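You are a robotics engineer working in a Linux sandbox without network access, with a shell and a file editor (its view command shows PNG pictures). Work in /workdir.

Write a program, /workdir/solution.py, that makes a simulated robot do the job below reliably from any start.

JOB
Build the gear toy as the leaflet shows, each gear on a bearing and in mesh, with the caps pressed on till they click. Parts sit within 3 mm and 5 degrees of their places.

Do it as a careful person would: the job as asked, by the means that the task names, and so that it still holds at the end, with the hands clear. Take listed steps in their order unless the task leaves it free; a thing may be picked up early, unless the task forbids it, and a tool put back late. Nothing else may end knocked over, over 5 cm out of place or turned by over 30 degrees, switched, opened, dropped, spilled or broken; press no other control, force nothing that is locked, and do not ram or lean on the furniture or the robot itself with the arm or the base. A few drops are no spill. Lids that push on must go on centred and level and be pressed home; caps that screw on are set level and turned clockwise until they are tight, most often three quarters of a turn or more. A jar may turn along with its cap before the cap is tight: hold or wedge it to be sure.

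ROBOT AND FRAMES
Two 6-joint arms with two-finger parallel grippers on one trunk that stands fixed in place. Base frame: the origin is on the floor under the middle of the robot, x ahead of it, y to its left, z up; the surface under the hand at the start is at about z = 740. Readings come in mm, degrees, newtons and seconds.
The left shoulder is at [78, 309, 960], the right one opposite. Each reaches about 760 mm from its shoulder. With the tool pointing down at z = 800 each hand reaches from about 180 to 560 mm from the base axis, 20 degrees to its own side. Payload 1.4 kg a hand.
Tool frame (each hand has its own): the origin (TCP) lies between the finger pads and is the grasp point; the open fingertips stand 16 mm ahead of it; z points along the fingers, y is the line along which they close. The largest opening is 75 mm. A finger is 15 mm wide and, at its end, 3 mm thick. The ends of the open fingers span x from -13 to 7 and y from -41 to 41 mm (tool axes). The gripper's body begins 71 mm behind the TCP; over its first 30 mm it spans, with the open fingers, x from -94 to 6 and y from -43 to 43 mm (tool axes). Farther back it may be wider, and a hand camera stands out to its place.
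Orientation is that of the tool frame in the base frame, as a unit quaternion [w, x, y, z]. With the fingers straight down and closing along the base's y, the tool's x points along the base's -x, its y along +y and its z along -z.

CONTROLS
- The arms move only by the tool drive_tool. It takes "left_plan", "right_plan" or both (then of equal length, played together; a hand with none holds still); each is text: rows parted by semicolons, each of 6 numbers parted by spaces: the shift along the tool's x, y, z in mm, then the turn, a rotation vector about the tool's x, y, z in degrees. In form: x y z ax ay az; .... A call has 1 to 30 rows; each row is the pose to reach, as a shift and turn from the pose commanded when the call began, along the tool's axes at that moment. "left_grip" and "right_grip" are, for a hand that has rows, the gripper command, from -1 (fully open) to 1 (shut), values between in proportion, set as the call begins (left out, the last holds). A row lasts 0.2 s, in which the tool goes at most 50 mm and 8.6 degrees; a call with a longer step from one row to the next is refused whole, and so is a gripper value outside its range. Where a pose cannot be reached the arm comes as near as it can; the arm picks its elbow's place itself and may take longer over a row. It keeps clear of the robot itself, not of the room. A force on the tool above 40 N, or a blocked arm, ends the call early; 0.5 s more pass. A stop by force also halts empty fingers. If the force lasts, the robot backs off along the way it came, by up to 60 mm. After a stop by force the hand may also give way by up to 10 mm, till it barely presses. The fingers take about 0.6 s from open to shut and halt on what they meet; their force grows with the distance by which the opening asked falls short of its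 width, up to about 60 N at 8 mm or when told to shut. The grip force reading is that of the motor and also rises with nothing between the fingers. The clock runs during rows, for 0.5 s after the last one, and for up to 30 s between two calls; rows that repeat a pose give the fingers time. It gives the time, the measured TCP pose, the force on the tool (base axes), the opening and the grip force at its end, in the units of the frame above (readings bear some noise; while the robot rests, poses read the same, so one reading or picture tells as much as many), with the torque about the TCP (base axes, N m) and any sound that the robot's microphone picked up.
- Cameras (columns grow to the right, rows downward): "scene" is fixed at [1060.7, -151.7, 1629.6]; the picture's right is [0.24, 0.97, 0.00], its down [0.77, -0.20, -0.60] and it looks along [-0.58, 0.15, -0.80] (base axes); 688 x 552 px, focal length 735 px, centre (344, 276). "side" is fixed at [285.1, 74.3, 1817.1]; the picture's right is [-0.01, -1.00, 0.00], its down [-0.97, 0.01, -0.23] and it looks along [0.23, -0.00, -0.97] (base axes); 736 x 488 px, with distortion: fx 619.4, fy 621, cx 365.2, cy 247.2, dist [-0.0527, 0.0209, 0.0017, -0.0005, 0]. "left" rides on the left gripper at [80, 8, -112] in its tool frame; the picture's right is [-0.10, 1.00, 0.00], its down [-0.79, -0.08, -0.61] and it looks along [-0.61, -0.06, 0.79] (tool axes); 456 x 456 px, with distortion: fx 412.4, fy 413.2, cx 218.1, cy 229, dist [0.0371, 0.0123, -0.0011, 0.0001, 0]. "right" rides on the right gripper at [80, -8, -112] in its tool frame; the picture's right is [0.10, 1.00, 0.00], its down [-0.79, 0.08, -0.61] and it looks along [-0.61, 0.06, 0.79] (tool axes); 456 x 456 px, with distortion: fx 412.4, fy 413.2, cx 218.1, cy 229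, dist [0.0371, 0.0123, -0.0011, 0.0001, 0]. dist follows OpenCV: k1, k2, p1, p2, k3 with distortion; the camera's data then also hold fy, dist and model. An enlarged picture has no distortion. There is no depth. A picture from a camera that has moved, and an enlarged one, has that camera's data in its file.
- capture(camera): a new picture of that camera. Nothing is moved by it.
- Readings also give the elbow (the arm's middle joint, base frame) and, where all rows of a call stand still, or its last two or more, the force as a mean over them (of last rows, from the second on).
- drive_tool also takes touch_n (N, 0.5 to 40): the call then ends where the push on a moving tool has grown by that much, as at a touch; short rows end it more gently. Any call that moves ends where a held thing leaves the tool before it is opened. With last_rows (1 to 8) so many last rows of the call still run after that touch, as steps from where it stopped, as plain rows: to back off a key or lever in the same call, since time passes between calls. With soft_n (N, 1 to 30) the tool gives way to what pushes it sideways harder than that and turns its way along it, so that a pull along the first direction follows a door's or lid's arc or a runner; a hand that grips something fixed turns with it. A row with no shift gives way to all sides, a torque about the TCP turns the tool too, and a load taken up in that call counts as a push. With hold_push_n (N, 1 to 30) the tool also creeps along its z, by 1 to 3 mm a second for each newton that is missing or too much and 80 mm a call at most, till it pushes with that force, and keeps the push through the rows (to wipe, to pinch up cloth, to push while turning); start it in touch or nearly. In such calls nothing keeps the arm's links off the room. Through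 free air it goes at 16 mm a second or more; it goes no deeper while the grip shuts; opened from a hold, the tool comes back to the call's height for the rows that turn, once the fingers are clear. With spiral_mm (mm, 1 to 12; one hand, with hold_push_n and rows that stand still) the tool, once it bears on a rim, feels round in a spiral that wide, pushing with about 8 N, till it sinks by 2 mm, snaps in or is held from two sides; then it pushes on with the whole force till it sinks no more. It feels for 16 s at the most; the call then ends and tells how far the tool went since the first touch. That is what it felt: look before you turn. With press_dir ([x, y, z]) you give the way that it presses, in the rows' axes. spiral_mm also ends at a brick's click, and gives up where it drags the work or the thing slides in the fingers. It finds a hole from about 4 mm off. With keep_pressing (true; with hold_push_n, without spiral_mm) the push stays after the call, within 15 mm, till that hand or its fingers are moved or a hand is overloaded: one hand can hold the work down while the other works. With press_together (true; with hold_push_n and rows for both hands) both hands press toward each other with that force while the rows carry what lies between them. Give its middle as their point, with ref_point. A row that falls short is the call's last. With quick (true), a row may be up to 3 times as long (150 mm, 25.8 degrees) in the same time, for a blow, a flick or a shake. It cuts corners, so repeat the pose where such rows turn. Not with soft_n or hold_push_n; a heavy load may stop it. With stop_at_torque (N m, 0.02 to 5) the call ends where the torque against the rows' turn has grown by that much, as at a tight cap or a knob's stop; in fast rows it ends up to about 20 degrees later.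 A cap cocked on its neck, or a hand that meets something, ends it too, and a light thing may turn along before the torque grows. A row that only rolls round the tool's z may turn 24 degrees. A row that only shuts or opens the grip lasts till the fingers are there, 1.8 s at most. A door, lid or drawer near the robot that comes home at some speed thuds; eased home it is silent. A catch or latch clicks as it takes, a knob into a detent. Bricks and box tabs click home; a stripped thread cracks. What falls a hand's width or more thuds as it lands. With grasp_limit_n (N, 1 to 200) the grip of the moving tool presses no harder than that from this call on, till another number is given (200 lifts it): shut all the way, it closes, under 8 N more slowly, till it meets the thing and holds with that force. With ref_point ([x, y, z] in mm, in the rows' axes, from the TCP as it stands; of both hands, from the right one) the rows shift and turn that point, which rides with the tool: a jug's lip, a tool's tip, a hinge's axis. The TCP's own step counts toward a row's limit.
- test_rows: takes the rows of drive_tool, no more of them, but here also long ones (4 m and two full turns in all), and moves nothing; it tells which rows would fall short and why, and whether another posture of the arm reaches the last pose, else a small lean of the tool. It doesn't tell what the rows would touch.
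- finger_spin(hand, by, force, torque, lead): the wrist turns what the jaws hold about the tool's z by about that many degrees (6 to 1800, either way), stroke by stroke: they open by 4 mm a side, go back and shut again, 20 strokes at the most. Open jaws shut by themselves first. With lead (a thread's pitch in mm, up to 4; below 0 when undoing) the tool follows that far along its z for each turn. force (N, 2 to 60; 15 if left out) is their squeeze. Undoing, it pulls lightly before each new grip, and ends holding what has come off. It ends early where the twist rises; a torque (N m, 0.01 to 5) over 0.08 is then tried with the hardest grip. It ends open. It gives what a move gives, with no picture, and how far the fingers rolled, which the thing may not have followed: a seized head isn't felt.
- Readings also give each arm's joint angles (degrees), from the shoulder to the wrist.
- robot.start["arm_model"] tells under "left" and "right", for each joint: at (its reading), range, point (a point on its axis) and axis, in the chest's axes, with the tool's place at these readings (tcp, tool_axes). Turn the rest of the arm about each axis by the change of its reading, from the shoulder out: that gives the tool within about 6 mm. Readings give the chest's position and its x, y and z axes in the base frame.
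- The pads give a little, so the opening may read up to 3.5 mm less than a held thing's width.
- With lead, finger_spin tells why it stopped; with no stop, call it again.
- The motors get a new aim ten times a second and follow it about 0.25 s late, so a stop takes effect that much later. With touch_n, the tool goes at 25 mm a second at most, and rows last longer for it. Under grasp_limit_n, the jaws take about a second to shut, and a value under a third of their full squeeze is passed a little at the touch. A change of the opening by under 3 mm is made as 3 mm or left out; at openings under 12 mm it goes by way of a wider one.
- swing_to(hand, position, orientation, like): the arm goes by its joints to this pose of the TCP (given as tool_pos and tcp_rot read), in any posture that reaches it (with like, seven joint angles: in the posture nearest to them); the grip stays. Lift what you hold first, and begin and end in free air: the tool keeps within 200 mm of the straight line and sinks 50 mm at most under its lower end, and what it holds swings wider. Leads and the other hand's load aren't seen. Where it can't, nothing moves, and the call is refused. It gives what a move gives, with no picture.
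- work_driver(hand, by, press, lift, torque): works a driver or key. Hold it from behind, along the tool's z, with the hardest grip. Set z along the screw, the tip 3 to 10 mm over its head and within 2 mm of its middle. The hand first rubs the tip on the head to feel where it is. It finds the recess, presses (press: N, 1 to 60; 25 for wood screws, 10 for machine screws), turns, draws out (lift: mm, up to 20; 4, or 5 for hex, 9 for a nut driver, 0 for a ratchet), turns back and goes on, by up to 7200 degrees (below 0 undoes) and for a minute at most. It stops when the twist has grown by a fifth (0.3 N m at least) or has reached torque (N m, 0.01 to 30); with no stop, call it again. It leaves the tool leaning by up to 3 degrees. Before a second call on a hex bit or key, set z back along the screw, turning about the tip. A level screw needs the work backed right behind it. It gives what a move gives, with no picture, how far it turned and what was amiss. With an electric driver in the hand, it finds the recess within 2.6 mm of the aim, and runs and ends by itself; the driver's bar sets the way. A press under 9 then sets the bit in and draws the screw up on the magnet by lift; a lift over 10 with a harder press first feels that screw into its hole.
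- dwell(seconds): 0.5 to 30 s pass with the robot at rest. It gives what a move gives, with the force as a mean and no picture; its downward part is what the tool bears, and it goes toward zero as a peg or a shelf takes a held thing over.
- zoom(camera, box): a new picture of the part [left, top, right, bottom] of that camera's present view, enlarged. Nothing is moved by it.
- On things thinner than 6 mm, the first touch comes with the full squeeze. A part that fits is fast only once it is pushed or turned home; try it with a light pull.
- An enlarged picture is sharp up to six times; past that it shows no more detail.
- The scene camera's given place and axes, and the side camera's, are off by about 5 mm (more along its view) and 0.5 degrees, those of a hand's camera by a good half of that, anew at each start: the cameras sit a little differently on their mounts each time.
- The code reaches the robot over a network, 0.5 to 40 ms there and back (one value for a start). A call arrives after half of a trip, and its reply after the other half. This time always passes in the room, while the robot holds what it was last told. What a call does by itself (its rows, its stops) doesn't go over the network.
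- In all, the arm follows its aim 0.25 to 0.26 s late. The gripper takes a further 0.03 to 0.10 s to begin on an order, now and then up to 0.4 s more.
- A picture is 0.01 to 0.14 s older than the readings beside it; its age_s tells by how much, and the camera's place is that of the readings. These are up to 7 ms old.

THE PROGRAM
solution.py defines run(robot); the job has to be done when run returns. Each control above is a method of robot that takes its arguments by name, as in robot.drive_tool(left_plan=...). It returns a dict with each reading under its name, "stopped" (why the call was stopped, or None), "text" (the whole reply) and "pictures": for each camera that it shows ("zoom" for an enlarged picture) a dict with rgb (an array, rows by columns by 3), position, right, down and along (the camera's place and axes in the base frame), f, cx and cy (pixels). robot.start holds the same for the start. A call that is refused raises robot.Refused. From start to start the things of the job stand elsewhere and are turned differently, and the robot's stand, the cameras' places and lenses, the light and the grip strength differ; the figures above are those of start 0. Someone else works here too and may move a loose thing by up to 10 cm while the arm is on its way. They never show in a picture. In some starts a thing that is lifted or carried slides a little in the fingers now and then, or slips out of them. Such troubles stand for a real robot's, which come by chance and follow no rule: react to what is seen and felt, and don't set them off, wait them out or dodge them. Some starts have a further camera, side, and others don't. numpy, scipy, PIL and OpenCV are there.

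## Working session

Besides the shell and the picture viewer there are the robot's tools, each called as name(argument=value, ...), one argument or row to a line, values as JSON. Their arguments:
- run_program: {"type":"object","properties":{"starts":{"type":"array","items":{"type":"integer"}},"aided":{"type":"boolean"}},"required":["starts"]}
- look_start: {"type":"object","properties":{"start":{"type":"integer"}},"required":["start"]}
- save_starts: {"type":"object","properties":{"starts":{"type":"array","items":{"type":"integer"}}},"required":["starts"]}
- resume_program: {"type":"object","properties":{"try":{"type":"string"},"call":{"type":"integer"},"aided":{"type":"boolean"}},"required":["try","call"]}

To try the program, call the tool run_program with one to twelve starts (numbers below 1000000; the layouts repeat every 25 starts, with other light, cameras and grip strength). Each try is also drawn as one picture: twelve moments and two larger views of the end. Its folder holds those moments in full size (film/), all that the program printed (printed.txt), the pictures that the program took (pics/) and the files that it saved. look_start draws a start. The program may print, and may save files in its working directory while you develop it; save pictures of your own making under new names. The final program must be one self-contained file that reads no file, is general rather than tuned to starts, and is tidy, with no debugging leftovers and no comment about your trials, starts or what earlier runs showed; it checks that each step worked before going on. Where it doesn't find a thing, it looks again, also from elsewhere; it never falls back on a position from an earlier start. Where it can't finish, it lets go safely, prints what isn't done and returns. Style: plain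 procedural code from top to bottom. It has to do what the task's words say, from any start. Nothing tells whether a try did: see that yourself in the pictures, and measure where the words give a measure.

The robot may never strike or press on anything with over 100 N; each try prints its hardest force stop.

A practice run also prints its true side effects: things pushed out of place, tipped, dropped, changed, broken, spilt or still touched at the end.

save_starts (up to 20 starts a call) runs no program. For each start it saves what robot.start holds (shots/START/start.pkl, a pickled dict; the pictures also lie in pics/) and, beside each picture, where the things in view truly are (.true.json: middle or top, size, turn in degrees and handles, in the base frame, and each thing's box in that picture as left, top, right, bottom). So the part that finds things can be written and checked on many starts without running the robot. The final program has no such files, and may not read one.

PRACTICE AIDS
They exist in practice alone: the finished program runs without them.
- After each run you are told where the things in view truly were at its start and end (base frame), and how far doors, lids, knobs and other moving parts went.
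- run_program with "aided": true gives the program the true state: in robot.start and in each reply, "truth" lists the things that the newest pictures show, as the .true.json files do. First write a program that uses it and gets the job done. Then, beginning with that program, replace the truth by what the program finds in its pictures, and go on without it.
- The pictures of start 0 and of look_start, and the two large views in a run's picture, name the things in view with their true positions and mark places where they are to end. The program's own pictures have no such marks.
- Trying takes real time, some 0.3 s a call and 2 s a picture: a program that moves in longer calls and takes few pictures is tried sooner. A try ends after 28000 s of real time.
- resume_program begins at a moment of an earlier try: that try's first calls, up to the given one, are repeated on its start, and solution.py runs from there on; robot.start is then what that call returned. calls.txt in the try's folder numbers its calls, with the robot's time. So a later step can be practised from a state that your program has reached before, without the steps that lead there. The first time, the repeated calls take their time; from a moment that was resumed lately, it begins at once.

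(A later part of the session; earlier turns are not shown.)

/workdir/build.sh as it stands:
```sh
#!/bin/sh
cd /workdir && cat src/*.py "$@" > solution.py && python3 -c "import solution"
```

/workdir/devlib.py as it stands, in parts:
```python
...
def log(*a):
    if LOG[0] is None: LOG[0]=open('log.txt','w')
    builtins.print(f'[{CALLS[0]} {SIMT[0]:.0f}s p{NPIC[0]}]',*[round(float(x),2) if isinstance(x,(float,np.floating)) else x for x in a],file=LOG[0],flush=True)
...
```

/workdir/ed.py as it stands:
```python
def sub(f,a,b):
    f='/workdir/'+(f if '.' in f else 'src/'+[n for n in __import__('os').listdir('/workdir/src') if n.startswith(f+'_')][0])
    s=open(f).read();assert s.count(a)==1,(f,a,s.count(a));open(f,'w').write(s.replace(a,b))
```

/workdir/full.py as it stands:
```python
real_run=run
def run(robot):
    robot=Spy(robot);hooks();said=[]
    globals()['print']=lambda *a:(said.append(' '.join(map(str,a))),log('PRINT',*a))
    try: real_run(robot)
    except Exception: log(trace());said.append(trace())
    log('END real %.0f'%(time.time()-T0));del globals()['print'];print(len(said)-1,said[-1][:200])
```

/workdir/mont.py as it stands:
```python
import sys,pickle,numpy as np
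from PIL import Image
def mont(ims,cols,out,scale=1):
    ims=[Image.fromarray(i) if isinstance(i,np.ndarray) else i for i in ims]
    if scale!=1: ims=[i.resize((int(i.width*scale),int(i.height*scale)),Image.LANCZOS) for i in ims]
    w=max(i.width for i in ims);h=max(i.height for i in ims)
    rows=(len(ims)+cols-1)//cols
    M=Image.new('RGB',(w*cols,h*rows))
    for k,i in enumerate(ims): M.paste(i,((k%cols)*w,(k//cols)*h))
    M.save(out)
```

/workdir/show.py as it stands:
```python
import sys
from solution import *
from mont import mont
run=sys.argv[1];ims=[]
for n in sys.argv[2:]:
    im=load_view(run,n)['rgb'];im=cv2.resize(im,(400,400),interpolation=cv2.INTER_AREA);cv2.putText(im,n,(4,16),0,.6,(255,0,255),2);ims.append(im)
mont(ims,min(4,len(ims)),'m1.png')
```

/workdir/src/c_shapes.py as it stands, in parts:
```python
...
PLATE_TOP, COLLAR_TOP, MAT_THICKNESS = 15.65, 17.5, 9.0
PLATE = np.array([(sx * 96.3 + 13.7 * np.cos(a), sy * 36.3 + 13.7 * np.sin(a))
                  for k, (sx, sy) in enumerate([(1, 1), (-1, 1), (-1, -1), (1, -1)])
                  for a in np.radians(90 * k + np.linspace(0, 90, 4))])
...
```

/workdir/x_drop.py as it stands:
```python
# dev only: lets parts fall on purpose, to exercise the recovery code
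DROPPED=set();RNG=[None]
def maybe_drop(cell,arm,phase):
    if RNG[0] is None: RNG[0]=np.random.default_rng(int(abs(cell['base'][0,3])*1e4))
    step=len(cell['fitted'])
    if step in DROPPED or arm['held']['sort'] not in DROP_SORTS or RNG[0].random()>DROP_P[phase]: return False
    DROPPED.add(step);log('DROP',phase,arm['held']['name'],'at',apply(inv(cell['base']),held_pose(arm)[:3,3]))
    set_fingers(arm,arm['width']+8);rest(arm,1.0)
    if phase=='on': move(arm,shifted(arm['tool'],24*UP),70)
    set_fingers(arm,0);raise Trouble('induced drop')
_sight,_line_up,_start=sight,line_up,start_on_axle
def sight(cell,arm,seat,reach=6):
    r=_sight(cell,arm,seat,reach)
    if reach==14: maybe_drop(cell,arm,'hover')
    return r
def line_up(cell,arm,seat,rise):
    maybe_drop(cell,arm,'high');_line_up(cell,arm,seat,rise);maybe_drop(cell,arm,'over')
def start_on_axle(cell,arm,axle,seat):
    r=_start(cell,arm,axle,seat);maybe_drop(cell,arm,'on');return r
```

```bash
cd /workdir && grep -h -E 'identify' runs/041_start6/log.txt | awk '{gsub(/\[ +/,"[")} 1' | grep -E '^\[54[2-7]' | sed 's/  */ /g' | cut -c1-140; grep -h -E 'identify' runs/041_start2/log.txt | grep -E '^\[(58|59|80)[0-9] ' | sed 's/  */ /g' | cut -c1-140;  grep -h -E 'identify' runs/041_start3/log.txt | grep -E '^\[(65|66|70|71)[0-9] ' | sed 's/  */ /g' | cut -c1-140; grep 'TOY' runs/041_start2/log.txt | tail -1
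```

```text
[546 671s p174] identify [445. 42. 758.3] ['cap', 'bearing'] -> bearing [434.5 43. 768.6] lean 1 m 0.86 cpu 0.4
[547 671s p175] identify [547. -151. 758.3] ['cap', 'bearing'] -> cap [546.4 -150.7 757. ] lean 4 m 0.39 cpu 0.3
[593 712s p202] identify [455. 10. 758.8] ['cap', 'bearing'] -> bearing [447.8 12.8 769. ] lean 0 m 0.75 cpu 0.5
[594 712s p203] identify [ 536. -154. 758.8] ['cap', 'bearing'] -> cap [ 536.6 -153.4 757.5] lean 176 m 0.32 cpu 0.3
[800 927s p283] identify [ 536. -154. 758.8] ['cap', 'bearing'] -> cap [ 536.3 -153.2 757.6] lean 175 m 0.31 cpu 0.3
[809 939s p286] identify [456. 9. 758.8] ['cap', 'bearing'] -> bearing [448.8 11.9 769.1] lean 0 m 0.75 cpu 0.4
[659 778s p249] identify [460. -30. 759.] ['cap', 'bearing'] -> bearing [450. -33.6 769.2] lean 0 m 0.74 cpu 0.5
[660 778s p250] identify [ 537. -112. 759.] ['cap', 'bearing'] -> cap [ 535.9 -112.4 757.9] lean 6 m 0.34 cpu 0.3
[661 778s p251] identify [ 525. -157. 759.] ['cap', 'bearing'] -> cap [ 523.5 -156.9 757.9] lean 6 m 0.33 cpu 0.3
[662 778s p252] identify [ 524. -244. 759.] ['cap', 'bearing'] -> cap [ 526.9 -246.3 759.3] lean 88 m 0.29 cpu 0.4
[703 820s p264] identify [459. -30. 759.] ['cap', 'bearing'] -> bearing [449.2 -33.1 769.3] lean 0 m 0.70 cpu 0.4
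[704 820s p265] identify [ 524. -157. 759.] ['cap', 'bearing'] -> cap [ 526.1 -154.8 759.1] lean 89 m 0.26 cpu 0.3
[705 820s p266] identify [ 537. -113. 759.] ['cap', 'bearing'] -> cap [ 534.7 -112.4 757.9] lean 174 m 0.33 cpu 0.3
[706 820s p267] identify [ 524. -244. 759.] ['cap', 'bearing'] -> cap [ 523.1 -242.9 757.9] lean 6 m 0.31 cpu 0.4
[921 1070s p332] TOY [462.1  -7.  749.8] -89.63 sc 0.25 0.90
```

```bash
cd /workdir && python3 - <<'EOF'
from ed import sub
sub('h','np.full(len(PLATE), COLLAR_TOP)','np.full(len(PLATE), PLATE_TOP + 1)')
sub('l','''if part["sort"] == "bearing"]
''','''if part["sort"] == "bearing"]
        cell["phantoms"] = list(cell["pegs"])
''')
EOF
cat > x_set.py <<'EOF'
DROP_SORTS=('gear','cap');DROP_P=dict(hover=.2,high=.2,over=.1,on=.1)
_persist=persist
def persist(cell,step,tries): return _persist(cell,step,min(tries,7))
EOF
./build.sh devlib.py x_drop.py x_set.py full.py
```

```text
(no output)
```

run_program(
  starts=[2,3,6,14,15,24],
)

```text
start 2: the program ran to its end; ended at 213 s after 173 calls; force stops 0; side effects: none; picture: runs/042_start2/film.png
truly, at the start (base frame, mm): gear toy base middle [540.0, 0.0, 798.0], turned -90.0 degrees; skate bearing middle [550.0, -160.0, 760.0], turned -90.0 degrees; double gear middle [647.0, 149.0, 762.0], turned 5.0 degrees; axle spacer middle [620.0, -182.0, 754.0], turned 1.0 degrees; skate bearing middle [538.0, -205.0, 760.0], turned -90.0 degrees; double gear middle [492.0, 177.0, 762.0], turned 37.0 degrees; axle spacer middle [642.0, 0.0, 760.0], turned -135.0 degrees; skate bearing middle [550.0, -250.0, 760.0], turned -90.0 degrees; double gear middle [533.0, 287.0, 762.0], turned 74.0 degrees; axle spacer middle [651.0, -242.0, 765.0], turned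 99.0 degrees; skate bearing middle [538.0, -295.0, 760.0], turned -90.0 degrees; double gear middle [632.0, 364.0, 762.0], turned -43.0 degrees; axle spacer middle [508.0, -349.0, 771.0], turned 20.0 degrees; skate bearing middle [550.0, -340.0, 760.0], turned -90.0 degrees; crank gear middle [427.0, 381.0, 766.0], turned 63.0 degrees; axle cap middle [475.0, -155.0, 756.0], turned 129.0 degrees
truly, at the end (base frame, mm): gear toy base middle [462.0, 3.0, 798.0], turned -92.0 degrees; skate bearing middle [550.0, -160.0, 760.0], turned -90.0 degrees; double gear middle [647.0, 149.0, 762.0], turned 5.0 degrees; axle spacer middle [473.0, 38.0, 772.0], turned 29.0 degrees; skate bearing middle [538.0, -205.0, 760.0], turned -90.0 degrees; double gear middle [492.0, 177.0, 762.0], turned 37.0 degrees; axle spacer middle [642.0, 0.0, 760.0], turned -135.0 degrees; skate bearing middle [550.0, -250.0, 760.0], turned -90.0 degrees; double gear middle [533.0, 287.0, 762.0], turned 74.0 degrees; axle spacer middle [651.0, -242.0, 765.0], turned 99.0 degrees; skate bearing middle [538.0, -295.0, 760.0], turned -90.0 degrees; double gear middle [632.0, 364.0, 762.0], turned -43.0 degrees; axle spacer middle [508.0, -349.0, 771.0], turned 20.0 degrees; skate bearing middle [550.0, -340.0, 760.0], turned -90.0 degrees; crank gear middle [427.0, 381.0, 766.0], turned 63.0 degrees; axle cap middle [475.0, -155.0, 756.0], turned 129.0 degrees
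0 EXC TypeError("can't multiply sequence by non-int of type 'numpy.bool'") at run:1933 > run:1797 > persist:1928 > persist:1744 > <lambda>:1797 > advance:1773 > thread:1618 > see_to_seat:1578 > find_on_

start 3: the program ran to its end; ended at 210 s after 179 calls; force stops 0; side effects: none; picture: runs/042_start3/film.png
truly, at the start (base frame, mm): gear toy base middle [540.0, 50.0, 798.0], turned -90.0 degrees; skate bearing middle [550.0, -110.0, 760.0], turned -90.0 degrees; double gear middle [615.0, 230.0, 762.0], turned -90.0 degrees; axle spacer middle [613.0, 129.0, 754.0], turned -115.0 degrees; skate bearing middle [538.0, -155.0, 760.0], turned -90.0 degrees; double gear middle [333.0, 233.0, 753.0], turned -54.0 degrees; axle spacer middle [624.0, -129.0, 760.0], turned -156.0 degrees; skate bearing middle [550.0, -200.0, 760.0], turned -90.0 degrees; double gear middle [520.0, 303.0, 762.0], turned -51.0 degrees; axle spacer middle [493.0, -223.0, 765.0], turned -25.0 degrees; skate bearing middle [538.0, -245.0, 760.0], turned -90.0 degrees; double gear middle [641.0, 349.0, 762.0], turned -46.0 degrees; axle spacer middle [592.0, -234.0, 771.0], turned -49.0 degrees; skate bearing middle [550.0, -290.0, 760.0], turned -90.0 degrees; crank gear middle [398.0, 349.0, 768.0], turned 10.0 degrees; axle cap middle [340.0, -131.0, 747.0], turned 152.0 degrees
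truly, at the end (base frame, mm): gear toy base middle [471.0, 10.0, 798.0], turned -87.0 degrees; skate bearing middle [550.0, -110.0, 760.0], turned -90.0 degrees; double gear middle [615.0, 230.0, 762.0], turned -90.0 degrees; axle spacer middle [479.0, 45.0, 772.0], turned -135.0 degrees; skate bearing middle [538.0, -155.0, 760.0], turned -90.0 degrees; double gear middle [333.0, 233.0, 753.0], turned -54.0 degrees; axle spacer middle [624.0, -129.0, 760.0], turned -156.0 degrees; skate bearing middle [550.0, -200.0, 760.0], turned -90.0 degrees; double gear middle [520.0, 303.0, 762.0], turned -51.0 degrees; axle spacer middle [493.0, -223.0, 765.0], turned -25.0 degrees; skate bearing middle [538.0, -245.0, 760.0], turned -90.0 degrees; double gear middle [641.0, 349.0, 762.0], turned -46.0 degrees; axle spacer middle [592.0, -234.0, 771.0], turned -49.0 degrees; skate bearing middle [550.0, -290.0, 760.0], turned -90.0 degrees; crank gear middle [398.0, 349.0, 768.0], turned 10.0 degrees; axle cap middle [340.0, -131.0, 747.0], turned 152.0 degrees
0 EXC TypeError("can't multiply sequence by non-int of type 'numpy.bool'") at run:1933 > run:1797 > persist:1928 > persist:1744 > <lambda>:1797 > advance:1773 > thread:1618 > see_to_seat:1578 > find_on_

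start 6: the program ran to its end; ended at 305 s after 263 calls; force stops 0; side effects: none; picture: runs/042_start6/film.png
truly, at the start (base frame, mm): gear toy base middle [540.0, 0.0, 798.0], turned -90.0 degrees; skate bearing middle [550.0, -160.0, 760.0], turned -90.0 degrees; double gear middle [657.0, 169.0, 762.0], turned 97.0 degrees; axle spacer middle [638.0, 23.0, 754.0], turned 152.0 degrees; skate bearing middle [538.0, -205.0, 760.0], turned -90.0 degrees; double gear middle [451.0, 192.0, 762.0], turned 122.0 degrees; axle spacer middle [669.0, -92.0, 760.0], turned 171.0 degrees; skate bearing middle [550.0, -250.0, 760.0], turned -90.0 degrees; double gear middle [631.0, 250.0, 762.0], turned -96.0 degrees; axle spacer middle [510.0, -346.0, 765.0], turned 163.0 degrees; skate bearing middle [538.0, -295.0, 760.0], turned -90.0 degrees; double gear middle [535.0, 352.0, 762.0], turned 88.0 degrees; axle spacer middle [590.0, -326.0, 771.0], turned 135.0 degrees; skate bearing middle [550.0, -340.0, 760.0], turned -90.0 degrees; crank gear middle [451.0, 367.0, 768.0], turned -111.0 degrees; axle cap middle [431.0, -172.0, 756.0], turned 32.0 degrees
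truly, at the end (base frame, mm): gear toy base middle [470.0, -7.0, 798.0], turned -91.0 degrees; skate bearing middle [550.0, -160.0, 760.0], turned -90.0 degrees; double gear middle [657.0, 169.0, 762.0], turned 97.0 degrees; axle spacer middle [480.0, 28.0, 772.0], turned 107.0 degrees; skate bearing middle [538.0, -205.0, 760.0], turned -90.0 degrees; double gear middle [451.0, 192.0, 762.0], turned 122.0 degrees; axle spacer middle [459.0, -7.0, 778.0], turned -136.0 degrees; skate bearing middle [550.0, -250.0, 760.0], turned -90.0 degrees; double gear middle [631.0, 250.0, 762.0], turned -96.0 degrees; axle spacer middle [510.0, -346.0, 765.0], turned 163.0 degrees; skate bearing middle [538.0, -295.0, 760.0], turned -90.0 degrees; double gear middle [535.0, 352.0, 762.0], turned 88.0 degrees; axle spacer middle [590.0, -326.0, 771.0], turned 135.0 degrees; skate bearing middle [550.0, -340.0, 760.0], turned -90.0 degrees; crank gear middle [451.0, 367.0, 768.0], turned -111.0 degrees; axle cap middle [431.0, -172.0, 756.0], turned 32.0 degrees
0 EXC TypeError("can't multiply sequence by non-int of type 'numpy.bool'") at run:1933 > run:1797 > persist:1928 > persist:1744 > <lambda>:1797 > advance:1773 > thread:1618 > see_to_seat:1578 > find_on_

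start 14: the program ran to its end; ended at 213 s after 178 calls; force stops 0; side effects: none; picture: runs/042_start14/film.png
truly, at the start (base frame, mm): gear toy base middle [540.0, 0.0, 798.0], turned -90.0 degrees; skate bearing middle [550.0, -160.0, 760.0], turned -90.0 degrees; double gear middle [659.0, 145.0, 762.0], turned -110.0 degrees; axle spacer middle [640.0, 82.0, 754.0], turned -74.0 degrees; skate bearing middle [538.0, -205.0, 760.0], turned -90.0 degrees; double gear middle [376.0, 158.0, 759.0], turned -28.0 degrees; axle spacer middle [510.0, -159.0, 760.0], turned 0.0 degrees; skate bearing middle [550.0, -250.0, 760.0], turned -90.0 degrees; double gear middle [540.0, 240.0, 762.0], turned -16.0 degrees; axle spacer middle [688.0, -279.0, 765.0], turned 29.0 degrees; skate bearing middle [538.0, -295.0, 760.0], turned -90.0 degrees; double gear middle [607.0, 351.0, 762.0], turned -154.0 degrees; axle spacer middle [670.0, -379.0, 762.0], turned 149.0 degrees; skate bearing middle [550.0, -340.0, 760.0], turned -90.0 degrees; crank gear middle [414.0, 293.0, 768.0], turned -111.0 degrees; axle cap middle [327.0, -154.0, 747.0], turned 100.0 degrees
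truly, at the end (base frame, mm): gear toy base middle [464.0, -11.0, 798.0], turned -89.0 degrees; skate bearing middle [550.0, -160.0, 760.0], turned -90.0 degrees; double gear middle [659.0, 145.0, 762.0], turned -110.0 degrees; axle spacer middle [474.0, 24.0, 772.0], turned -83.0 degrees; skate bearing middle [538.0, -205.0, 760.0], turned -90.0 degrees; double gear middle [376.0, 158.0, 759.0], turned -28.0 degrees; axle spacer middle [510.0, -159.0, 760.0], turned 0.0 degrees; skate bearing middle [550.0, -250.0, 760.0], turned -90.0 degrees; double gear middle [540.0, 240.0, 762.0], turned -16.0 degrees; axle spacer middle [688.0, -279.0, 765.0], turned 29.0 degrees; skate bearing middle [538.0, -295.0, 760.0], turned -90.0 degrees; double gear middle [607.0, 351.0, 762.0], turned -154.0 degrees; axle spacer middle [670.0, -379.0, 762.0], turned 149.0 degrees; skate bearing middle [550.0, -340.0, 760.0], turned -90.0 degrees; crank gear middle [414.0, 293.0, 768.0], turned -111.0 degrees; axle cap middle [327.0, -154.0, 747.0], turned 100.0 degrees
0 EXC TypeError("can't multiply sequence by non-int of type 'numpy.bool'") at run:1933 > run:1797 > persist:1928 > persist:1744 > <lambda>:1797 > advance:1773 > thread:1618 > see_to_seat:1578 > find_on_

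start 15: the program ran to its end; ended at 265 s after 219 calls; force stops 0; side effects: none; picture: runs/042_start15/film.png
truly, at the start (base frame, mm): gear toy base middle [536.0, 4.0, 798.0], turned -91.0 degrees; skate bearing middle [543.0, -156.0, 760.0], turned -91.0 degrees; double gear middle [614.0, 183.0, 762.0], turned -91.0 degrees; axle spacer middle [622.0, 88.0, 754.0], turned 167.0 degrees; skate bearing middle [530.0, -201.0, 760.0], turned -91.0 degrees; double gear middle [464.0, 185.0, 762.0], turned -54.0 degrees; axle spacer middle [619.0, 20.0, 760.0], turned 161.0 degrees; skate bearing middle [541.0, -246.0, 760.0], turned -91.0 degrees; double gear middle [540.0, 244.0, 762.0], turned -17.0 degrees; axle spacer middle [642.0, -366.0, 765.0], turned -111.0 degrees; skate bearing middle [528.0, -291.0, 760.0], turned -91.0 degrees; double gear middle [583.0, 342.0, 762.0], turned 108.0 degrees; axle spacer middle [496.0, -330.0, 771.0], turned -149.0 degrees; skate bearing middle [539.0, -336.0, 760.0], turned -91.0 degrees; crank gear middle [261.0, 230.0, 759.0], turned 132.0 degrees; axle cap middle [406.0, -155.0, 756.0], turned -171.0 degrees
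truly, at the end (base frame, mm): gear toy base middle [477.0, -1.0, 798.0], turned -84.0 degrees; skate bearing middle [543.0, -156.0, 760.0], turned -91.0 degrees; double gear middle [614.0, 183.0, 762.0], turned -91.0 degrees; axle spacer middle [483.0, 36.0, 772.0], turned 163.0 degrees; skate bearing middle [530.0, -201.0, 760.0], turned -91.0 degrees; double gear middle [464.0, 185.0, 762.0], turned -54.0 degrees; axle spacer middle [467.0, -2.0, 778.0], turned 153.0 degrees; skate bearing middle [541.0, -246.0, 760.0], turned -91.0 degrees; double gear middle [540.0, 244.0, 762.0], turned -17.0 degrees; axle spacer middle [642.0, -366.0, 765.0], turned -111.0 degrees; skate bearing middle [528.0, -291.0, 760.0], turned -91.0 degrees; double gear middle [583.0, 342.0, 762.0], turned 108.0 degrees; axle spacer middle [496.0, -330.0, 771.0], turned -149.0 degrees; skate bearing middle [539.0, -336.0, 760.0], turned -91.0 degrees; crank gear middle [261.0, 230.0, 759.0], turned 132.0 degrees; axle cap middle [406.0, -155.0, 756.0], turned -171.0 degrees
0 EXC TypeError("can't multiply sequence by non-int of type 'numpy.bool'") at run:1933 > run:1797 > persist:1928 > persist:1744 > <lambda>:1797 > advance:1773 > thread:1618 > see_to_seat:1578 > find_on_

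start 24: the program ran to its end; ended at 229 s after 192 calls; force stops 0; side effects: none; picture: runs/042_start24/film.png
truly, at the start (base frame, mm): gear toy base middle [529.0, 9.0, 798.0], turned -91.0 degrees; skate bearing middle [537.0, -151.0, 760.0], turned -91.0 degrees; double gear middle [607.0, 188.0, 762.0], turned -91.0 degrees; axle spacer middle [619.0, -9.0, 754.0], turned 17.0 degrees; skate bearing middle [524.0, -196.0, 760.0], turned -91.0 degrees; double gear middle [419.0, 175.0, 762.0], turned -127.0 degrees; axle spacer middle [634.0, -102.0, 760.0], turned 9.0 degrees; skate bearing middle [536.0, -241.0, 760.0], turned -91.0 degrees; double gear middle [532.0, 249.0, 762.0], turned -17.0 degrees; axle spacer middle [669.0, -232.0, 765.0], turned -67.0 degrees; skate bearing middle [523.0, -286.0, 760.0], turned -91.0 degrees; double gear middle [622.0, 372.0, 762.0], turned 10.0 degrees; axle spacer middle [646.0, -342.0, 771.0], turned 3.0 degrees; skate bearing middle [534.0, -331.0, 760.0], turned -91.0 degrees; crank gear middle [452.0, 341.0, 768.0], turned 27.0 degrees; axle cap middle [386.0, -185.0, 756.0], turned 132.0 degrees
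truly, at the end (base frame, mm): gear toy base middle [458.0, 19.0, 798.0], turned -91.0 degrees; skate bearing middle [537.0, -151.0, 760.0], turned -91.0 degrees; double gear middle [606.0, 188.0, 762.0], turned -91.0 degrees; axle spacer middle [469.0, 54.0, 772.0], turned -21.0 degrees; skate bearing middle [524.0, -196.0, 760.0], turned -91.0 degrees; double gear middle [419.0, 175.0, 762.0], turned -127.0 degrees; axle spacer middle [633.0, -102.0, 760.0], turned 9.0 degrees; skate bearing middle [536.0, -241.0, 760.0], turned -91.0 degrees; double gear middle [532.0, 249.0, 762.0], turned -17.0 degrees; axle spacer middle [669.0, -232.0, 765.0], turned -67.0 degrees; skate bearing middle [523.0, -286.0, 760.0], turned -91.0 degrees; double gear middle [622.0, 372.0, 762.0], turned 10.0 degrees; axle spacer middle [646.0, -342.0, 771.0], turned 3.0 degrees; skate bearing middle [534.0, -331.0, 760.0], turned -91.0 degrees; crank gear middle [452.0, 341.0, 768.0], turned 27.0 degrees; axle cap middle [386.0, -185.0, 756.0], turned 132.0 degrees
0 EXC TypeError("can't multiply sequence by non-int of type 'numpy.bool'") at run:1933 > run:1797 > persist:1928 > persist:1744 > <lambda>:1797 > advance:1773 > thread:1618 > see_to_seat:1578 > find_on_
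```

```bash
cd /workdir && python3 - <<'EOF'
from ed import sub
sub('j','straight + askew * (rise > 8):','straight + (askew if rise > 8 else []):')
EOF
grep -nE '\] \* \(?[a-z]+.* [<>=]' src/*.py | cut -c1-170; ./build.sh devlib.py x_drop.py x_set.py full.py
```

```text
src/f_calibrate.py:114:    good = (margin > 16) & (lowest > cell["table"] + 165) & (poses[:, 1, 3] * arm["side"] > -90) & (poses[:, 0, 3] > 260) & (poses[:, 0, 3] < 620)
src/g_survey.py:96:            names = [colour + " gear"] * int(area > 1100) + [colour + " spacer"] * int(k > 0 and area < 1700) + ["bearing"] * int(k == 4 and area < 400
src/h_plan.py:123:    P = P[level & (radius < 520) & (P[:, 1] * arm["side"] > -60)]
src/h_plan.py:156:    rise = 30.0 if isinstance(goal, tuple) else 65.0 + part["height"] * (part["sort"] == "spacer")
```

run_program(
  starts=[3],
)

```text
start 3: the program ran to its end; ended at 1862 s after 1811 calls; force stops 0; side effects: none; picture: runs/043_start3/film.png
truly, at the start (base frame, mm): gear toy base middle [540.0, 50.0, 798.0], turned -90.0 degrees; skate bearing middle [550.0, -110.0, 760.0], turned -90.0 degrees; double gear middle [615.0, 230.0, 762.0], turned -90.0 degrees; axle spacer middle [613.0, 129.0, 754.0], turned -115.0 degrees; skate bearing middle [538.0, -155.0, 760.0], turned -90.0 degrees; double gear middle [333.0, 233.0, 753.0], turned -54.0 degrees; axle spacer middle [624.0, -129.0, 760.0], turned -156.0 degrees; skate bearing middle [550.0, -200.0, 760.0], turned -90.0 degrees; double gear middle [520.0, 303.0, 762.0], turned -51.0 degrees; axle spacer middle [493.0, -223.0, 765.0], turned -25.0 degrees; skate bearing middle [538.0, -245.0, 760.0], turned -90.0 degrees; double gear middle [641.0, 349.0, 762.0], turned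 -46.0 degrees; axle spacer middle [592.0, -234.0, 771.0], turned -49.0 degrees; skate bearing middle [550.0, -290.0, 760.0], turned -90.0 degrees; crank gear middle [398.0, 349.0, 768.0], turned 10.0 degrees; axle cap middle [340.0, -131.0, 747.0], turned 152.0 degrees
truly, at the end (base frame, mm): gear toy base middle [473.0, 10.0, 798.0], turned -89.0 degrees; skate bearing middle [461.0, 81.0, 770.0], turned -53.0 degrees; double gear middle [461.0, 81.0, 781.0], turned -140.0 degrees; axle spacer middle [482.0, 46.0, 772.0], turned -137.0 degrees; skate bearing middle [482.0, 46.0, 781.0], turned -67.0 degrees; double gear middle [483.0, 46.0, 792.0], turned 18.0 degrees; axle spacer middle [462.0, 10.0, 778.0], turned 165.0 degrees; skate bearing middle [463.0, 10.0, 792.0], turned -96.0 degrees; double gear middle [463.0, 10.0, 803.0], turned -104.0 degrees; axle spacer middle [484.0, -25.0, 783.0], turned -3.0 degrees; skate bearing middle [484.0, -25.0, 803.0], turned -104.0 degrees; double gear middle [484.0, -25.0, 814.0], turned -80.0 degrees; axle spacer middle [464.0, -61.0, 789.0], turned -34.0 degrees; skate bearing middle [464.0, -61.0, 814.0], turned -59.0 degrees; crank gear middle [464.0, -62.0, 831.0], turned -29.0 degrees; axle cap middle [415.0, 0.0, 758.0], turned -52.0 degrees
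12 Not done: cap on axle 4, cap on axle 5
```

```bash
cd /workdir; cat > dr.sh <<'EOF'
#!/bin/sh
# dr.sh RUN : the story of the drops
grep -E 'DROP|SEAT|TROUBLE|SURVEY|PLAN|EXC' /workdir/runs/$1/log.txt | grep -v 'induced' | sed 's/ cpu [0-9.]*//; s/  */ /g; s/\[ /[/g; s/^\[\([0-9]*\) [0-9]*s \(p[0-9]*\)\]/\1 \2/; s/ base \[.*//; s/ at [a-z_]* >.*//; s/ spin [^ ]*//; s/\(right\|left\) \[[^]]*\]//' | cut -c1-105 | awk '/DROP/{n=1} n' | grep -v 'PLAN.*lean [01] .*goal seat' | head -${2:-50}
EOF
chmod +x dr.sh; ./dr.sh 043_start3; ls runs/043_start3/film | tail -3
```

```text
517 p167 DROP hover orange gear at [-45.5 -8.5 132.6]
529 p171 SURVEY missing [] 
529 p171 PLAN orange gear [355.4 -28.4 758.7] lean 9 m 0.87  yaw -82 pitch 17 goal seat
564 p183 SEAT orange gear rise -0.13 felt 0.9 sc 0.72 0.56
586 p191 DROP over yellow gear at [-1.1 -10.1 88. ]
680 p250 SURVEY missing ['yellow gear'] 
685 p253 SEAT yellow gear rise -0.22 felt 32.5 sc 0.74 0.62
720 p265 SEAT green gear rise -0.12 felt 0.82 sc 0.70 0.48
735 p269 DROP high blue gear at [71.2 -9.7 131.4]
829 p328 SURVEY missing ['blue gear'] 
833 p331 SEAT blue gear rise 0.05 felt 32.5 sc 0.69 0.65
875 p345 SEAT cap rise -0.09 felt -0.75 sc 0.75 0.82
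891 p349 DROP high cap at [-35.6 8.6 123.8]
899 p350 SURVEY missing [] 
910 p357 NOSEAT cap 6.0 sc 0.71 0.17
940 p367 SEAT cap rise -0.05 felt -0.38 sc 0.81 0.82
955 p371 DROP hover cap at [14.8 -29.5 126.6]
973 p379 SURVEY missing [] 
1012 p393 SEAT cap rise 0.18 felt -0.41 sc 0.79 0.75
1012 p393 PLAN cap [385.6 110. 759.2] lean 89 m 0.42  yaw -90 pitch 50 goal (0,)
1017 p394 PLAN cap [398.4 111.4 759.3] lean 88 m 0.45  yaw -7 pitch 23 goal (90,)
1021 p395 TROUBLE the cap is not where it was
1100 p445 SURVEY missing ['cap'] 
1182 p494 SURVEY missing ['cap'] 
1182 p494 TROUBLE the cap is out of reach at advance
1253 p543 SURVEY missing ['cap'] 
1337 p594 SURVEY missing ['cap'] 
1337 p594 TROUBLE the cap is out of reach at advance
1408 p643 SURVEY missing ['cap'] 
1491 p693 SURVEY missing ['cap'] 
1491 p693 TROUBLE the cap is out of reach at advance
1564 p743 SURVEY missing ['cap'] 
1652 p793 SURVEY missing ['cap'] 
1652 p793 TROUBLE the cap is out of reach at advance
1726 p843 SURVEY missing ['cap'] 
1808 p891 SURVEY missing ['cap'] 
1808 p891 TROUBLE the cap is out of reach at advance
09_1270s.png
10_1563s.png
11_1862s.png
```

```bash
cd /workdir && grep -E '^\[(89[0-9]|9[5-7][0-9]|10[0-9][0-9]|11[0-9][0-9]) ' runs/043_start3/log.txt | grep -E 'identify|look' | sed 's/  */ /g; s/\[ /[/g; s/ cpu.*//' | awk '{for(i=1;i<=NF;i++) if($i=="m") m=$(i+1)} m>0.3 || /look/' | cut -c1-130 | head -24; grep -A4 -E '^\[(899|973|1100) .*SURVEY' runs/043_start3/log.txt | cut -c1-80; ls runs/043_start3; python3 - <<'EOF'
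import cv2
im=cv2.imread('/workdir/runs/043_start3/film/11_1862s.png');print(im.shape)
h,w=im.shape[:2]
cv2.imwrite('/workdir/m2.png',cv2.resize(im[int(h*.35):int(h*.8),int(w*.3):int(w*.8)],None,fx=2.5,fy=2.5,interpolation=cv2.INTER_CUBIC))
EOF
python3 show.py 043_start3 372 374 394 395
```

```text
[967 960s p375] identify [536. -113. 759.1] ['cap', 'bearing'] -> cap [535.9 -112.5 757.8] lean 5 m 0.32
[968 960s p376] identify [523. -244. 759.1] ['cap', 'bearing'] -> cap [522.5 -244.2 757.8] lean 5 m 0.31
[973 968s p379] identify [410. -2. 759.1] ['cap', 'bearing'] -> cap [407. -2.3 759.2] lean 91 m 0.57
[977 975s p380] look 0.86 from plan [0.4 0.8 -1.3] lean 1 
[1017 1014s p394] look 0.45 from plan [12.9 1.4 5.4] lean 88 
[1021 1022s p395] look 0.26 from plan [-6.1 -13.4 1.4] lean 94 
[1044 1048s p406] identify [535. -114. 759.1] ['cap', 'bearing'] -> cap [534.1 -113.3 758. ] lean 174 m 0.31
[1054 1061s p411] identify [526. -159. 759.1] ['cap', 'bearing'] -> cap [530.9 -158.9 757.3] lean 178 m 0.33
[1055 1061s p412] identify [538. -115. 759.1] ['cap', 'bearing'] -> cap [543.3 -113.8 757.5] lean 177 m 0.33
[1056 1061s p413] identify [525. -248. 759.1] ['cap', 'bearing'] -> cap [530. -248.9 757.4] lean 178 m 0.35
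[1057 1061s p414] identify [538. -203. 759.1] ['cap', 'bearing'] -> cap [542.5 -203.9 757.5] lean 177 m 0.35
[1061 1065s p417] identify [524. -161. 759.1] ['cap', 'bearing'] -> cap [522.5 -159.7 759.3] lean 88 m 0.32
[1073 1075s p425] identify [524. -251. 759.1] ['cap', 'bearing'] -> cap [523.1 -251.1 757.8] lean 5 m 0.34
[1082 1086s p430] identify [522. -252. 759.1] ['cap', 'bearing'] -> cap [526.6 -251.5 757.4] lean 178 m 0.33
[1083 1086s p431] identify [534. -208. 759.1] ['cap', 'bearing'] -> cap [538.7 -206.7 757.4] lean 178 m 0.36
[1084 1086s p432] identify [534. -297. 759.1] ['cap', 'bearing'] -> cap [538.7 -296.3 757.5] lean 177 m 0.32
[1094 1094s p440] identify [533. -213. 759.1] ['cap', 'bearing'] -> cap [536.5 -210.3 757.2] lean 179 m 0.33
[1095 1094s p441] identify [521. -169. 759.1] ['cap', 'bearing'] -> cap [524.5 -166. 757.3] lean 178 m 0.34
[1097 1094s p443] identify [505. -608. 759.1] ['cap', 'bearing'] -> cap [507.8 -611.2 748.3] lean 2 m 0.32
[1104 1104s p448] identify [537. -113. 759.1] ['cap', 'bearing'] -> cap [536.6 -112.9 757.7] lean 4 m 0.33
[1109 1112s p451] identify [525. -153. 759.1] ['cap', 'bearing'] -> cap [523.6 -153.2 758. ] lean 6 m 0.31
[1110 1112s p452] identify [410. -2. 759.1] ['cap', 'bearing'] -> cap [407.7 -1.8 759.1] lean 90 m 0.56
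[1117 1124s p456] identify [524. -247. 759.1] ['cap', 'bearing'] -> cap [529.2 -248.2 757.3] lean 178 m 0.34
[1118 1124s p457] identify [525. -158. 759.1] ['cap', 'bearing'] -> cap [530.3 -158.2 757.4] lean 178 m 0.34
[899 897s p350] SURVEY missing [] 
    cap [ 333.9 -406.5  748.1] lean 0 m 0.84 
    cap [ 406.7 -240.6  757.2] lean 1 m 0.74 
    cap [ 378.9 -336.4  748.1] lean 0 m 0.83 
    cap [385.6 110.  759.2] lean 89 m 0.42
--
[973 968s p379] SURVEY missing [] 
    cap [ 333.9 -406.5  748.1] lean 0 m 0.84 
    cap [385.6 110.  759.2] lean 89 m 0.42 
    cap [407.   -2.3 759.2] lean 91 m 0.57
[973 968s p379] PLAN cap [ 333.9 -406.5  748.1] lean 0 m 0.84 right [ 330.9 -404
--
[1100 1098s p445] SURVEY missing ['cap'] 
    cap [407.   -2.3 759.2] lean 91 m 0.57
[1100 1098s p445] CHECKPOINT reach real 1509
[1103 1104s p447]  identify [ 525.  -158.   759.1] ['cap', 'bearing'] -> cap [ 5
[1104 1104s p448]  identify [ 537.  -113.   759.1] ['cap', 'bearing'] -> cap [ 5
calls.txt
cp_0.pkl
cp_1.pkl
cp_10.pkl
cp_11.pkl
cp_13.pkl
cp_15.pkl
cp_16.pkl
cp_17.pkl
cp_2.pkl
cp_3.pkl
cp_4.pkl
cp_5.pkl
cp_6.pkl
cp_7.pkl
cp_8.pkl
cp_9.pkl
cp_reach.pkl
film
film.png
fits.pkl
log.txt
pics
printed.txt
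recs.pkl
solution.py
v
(400, 640, 3)
```

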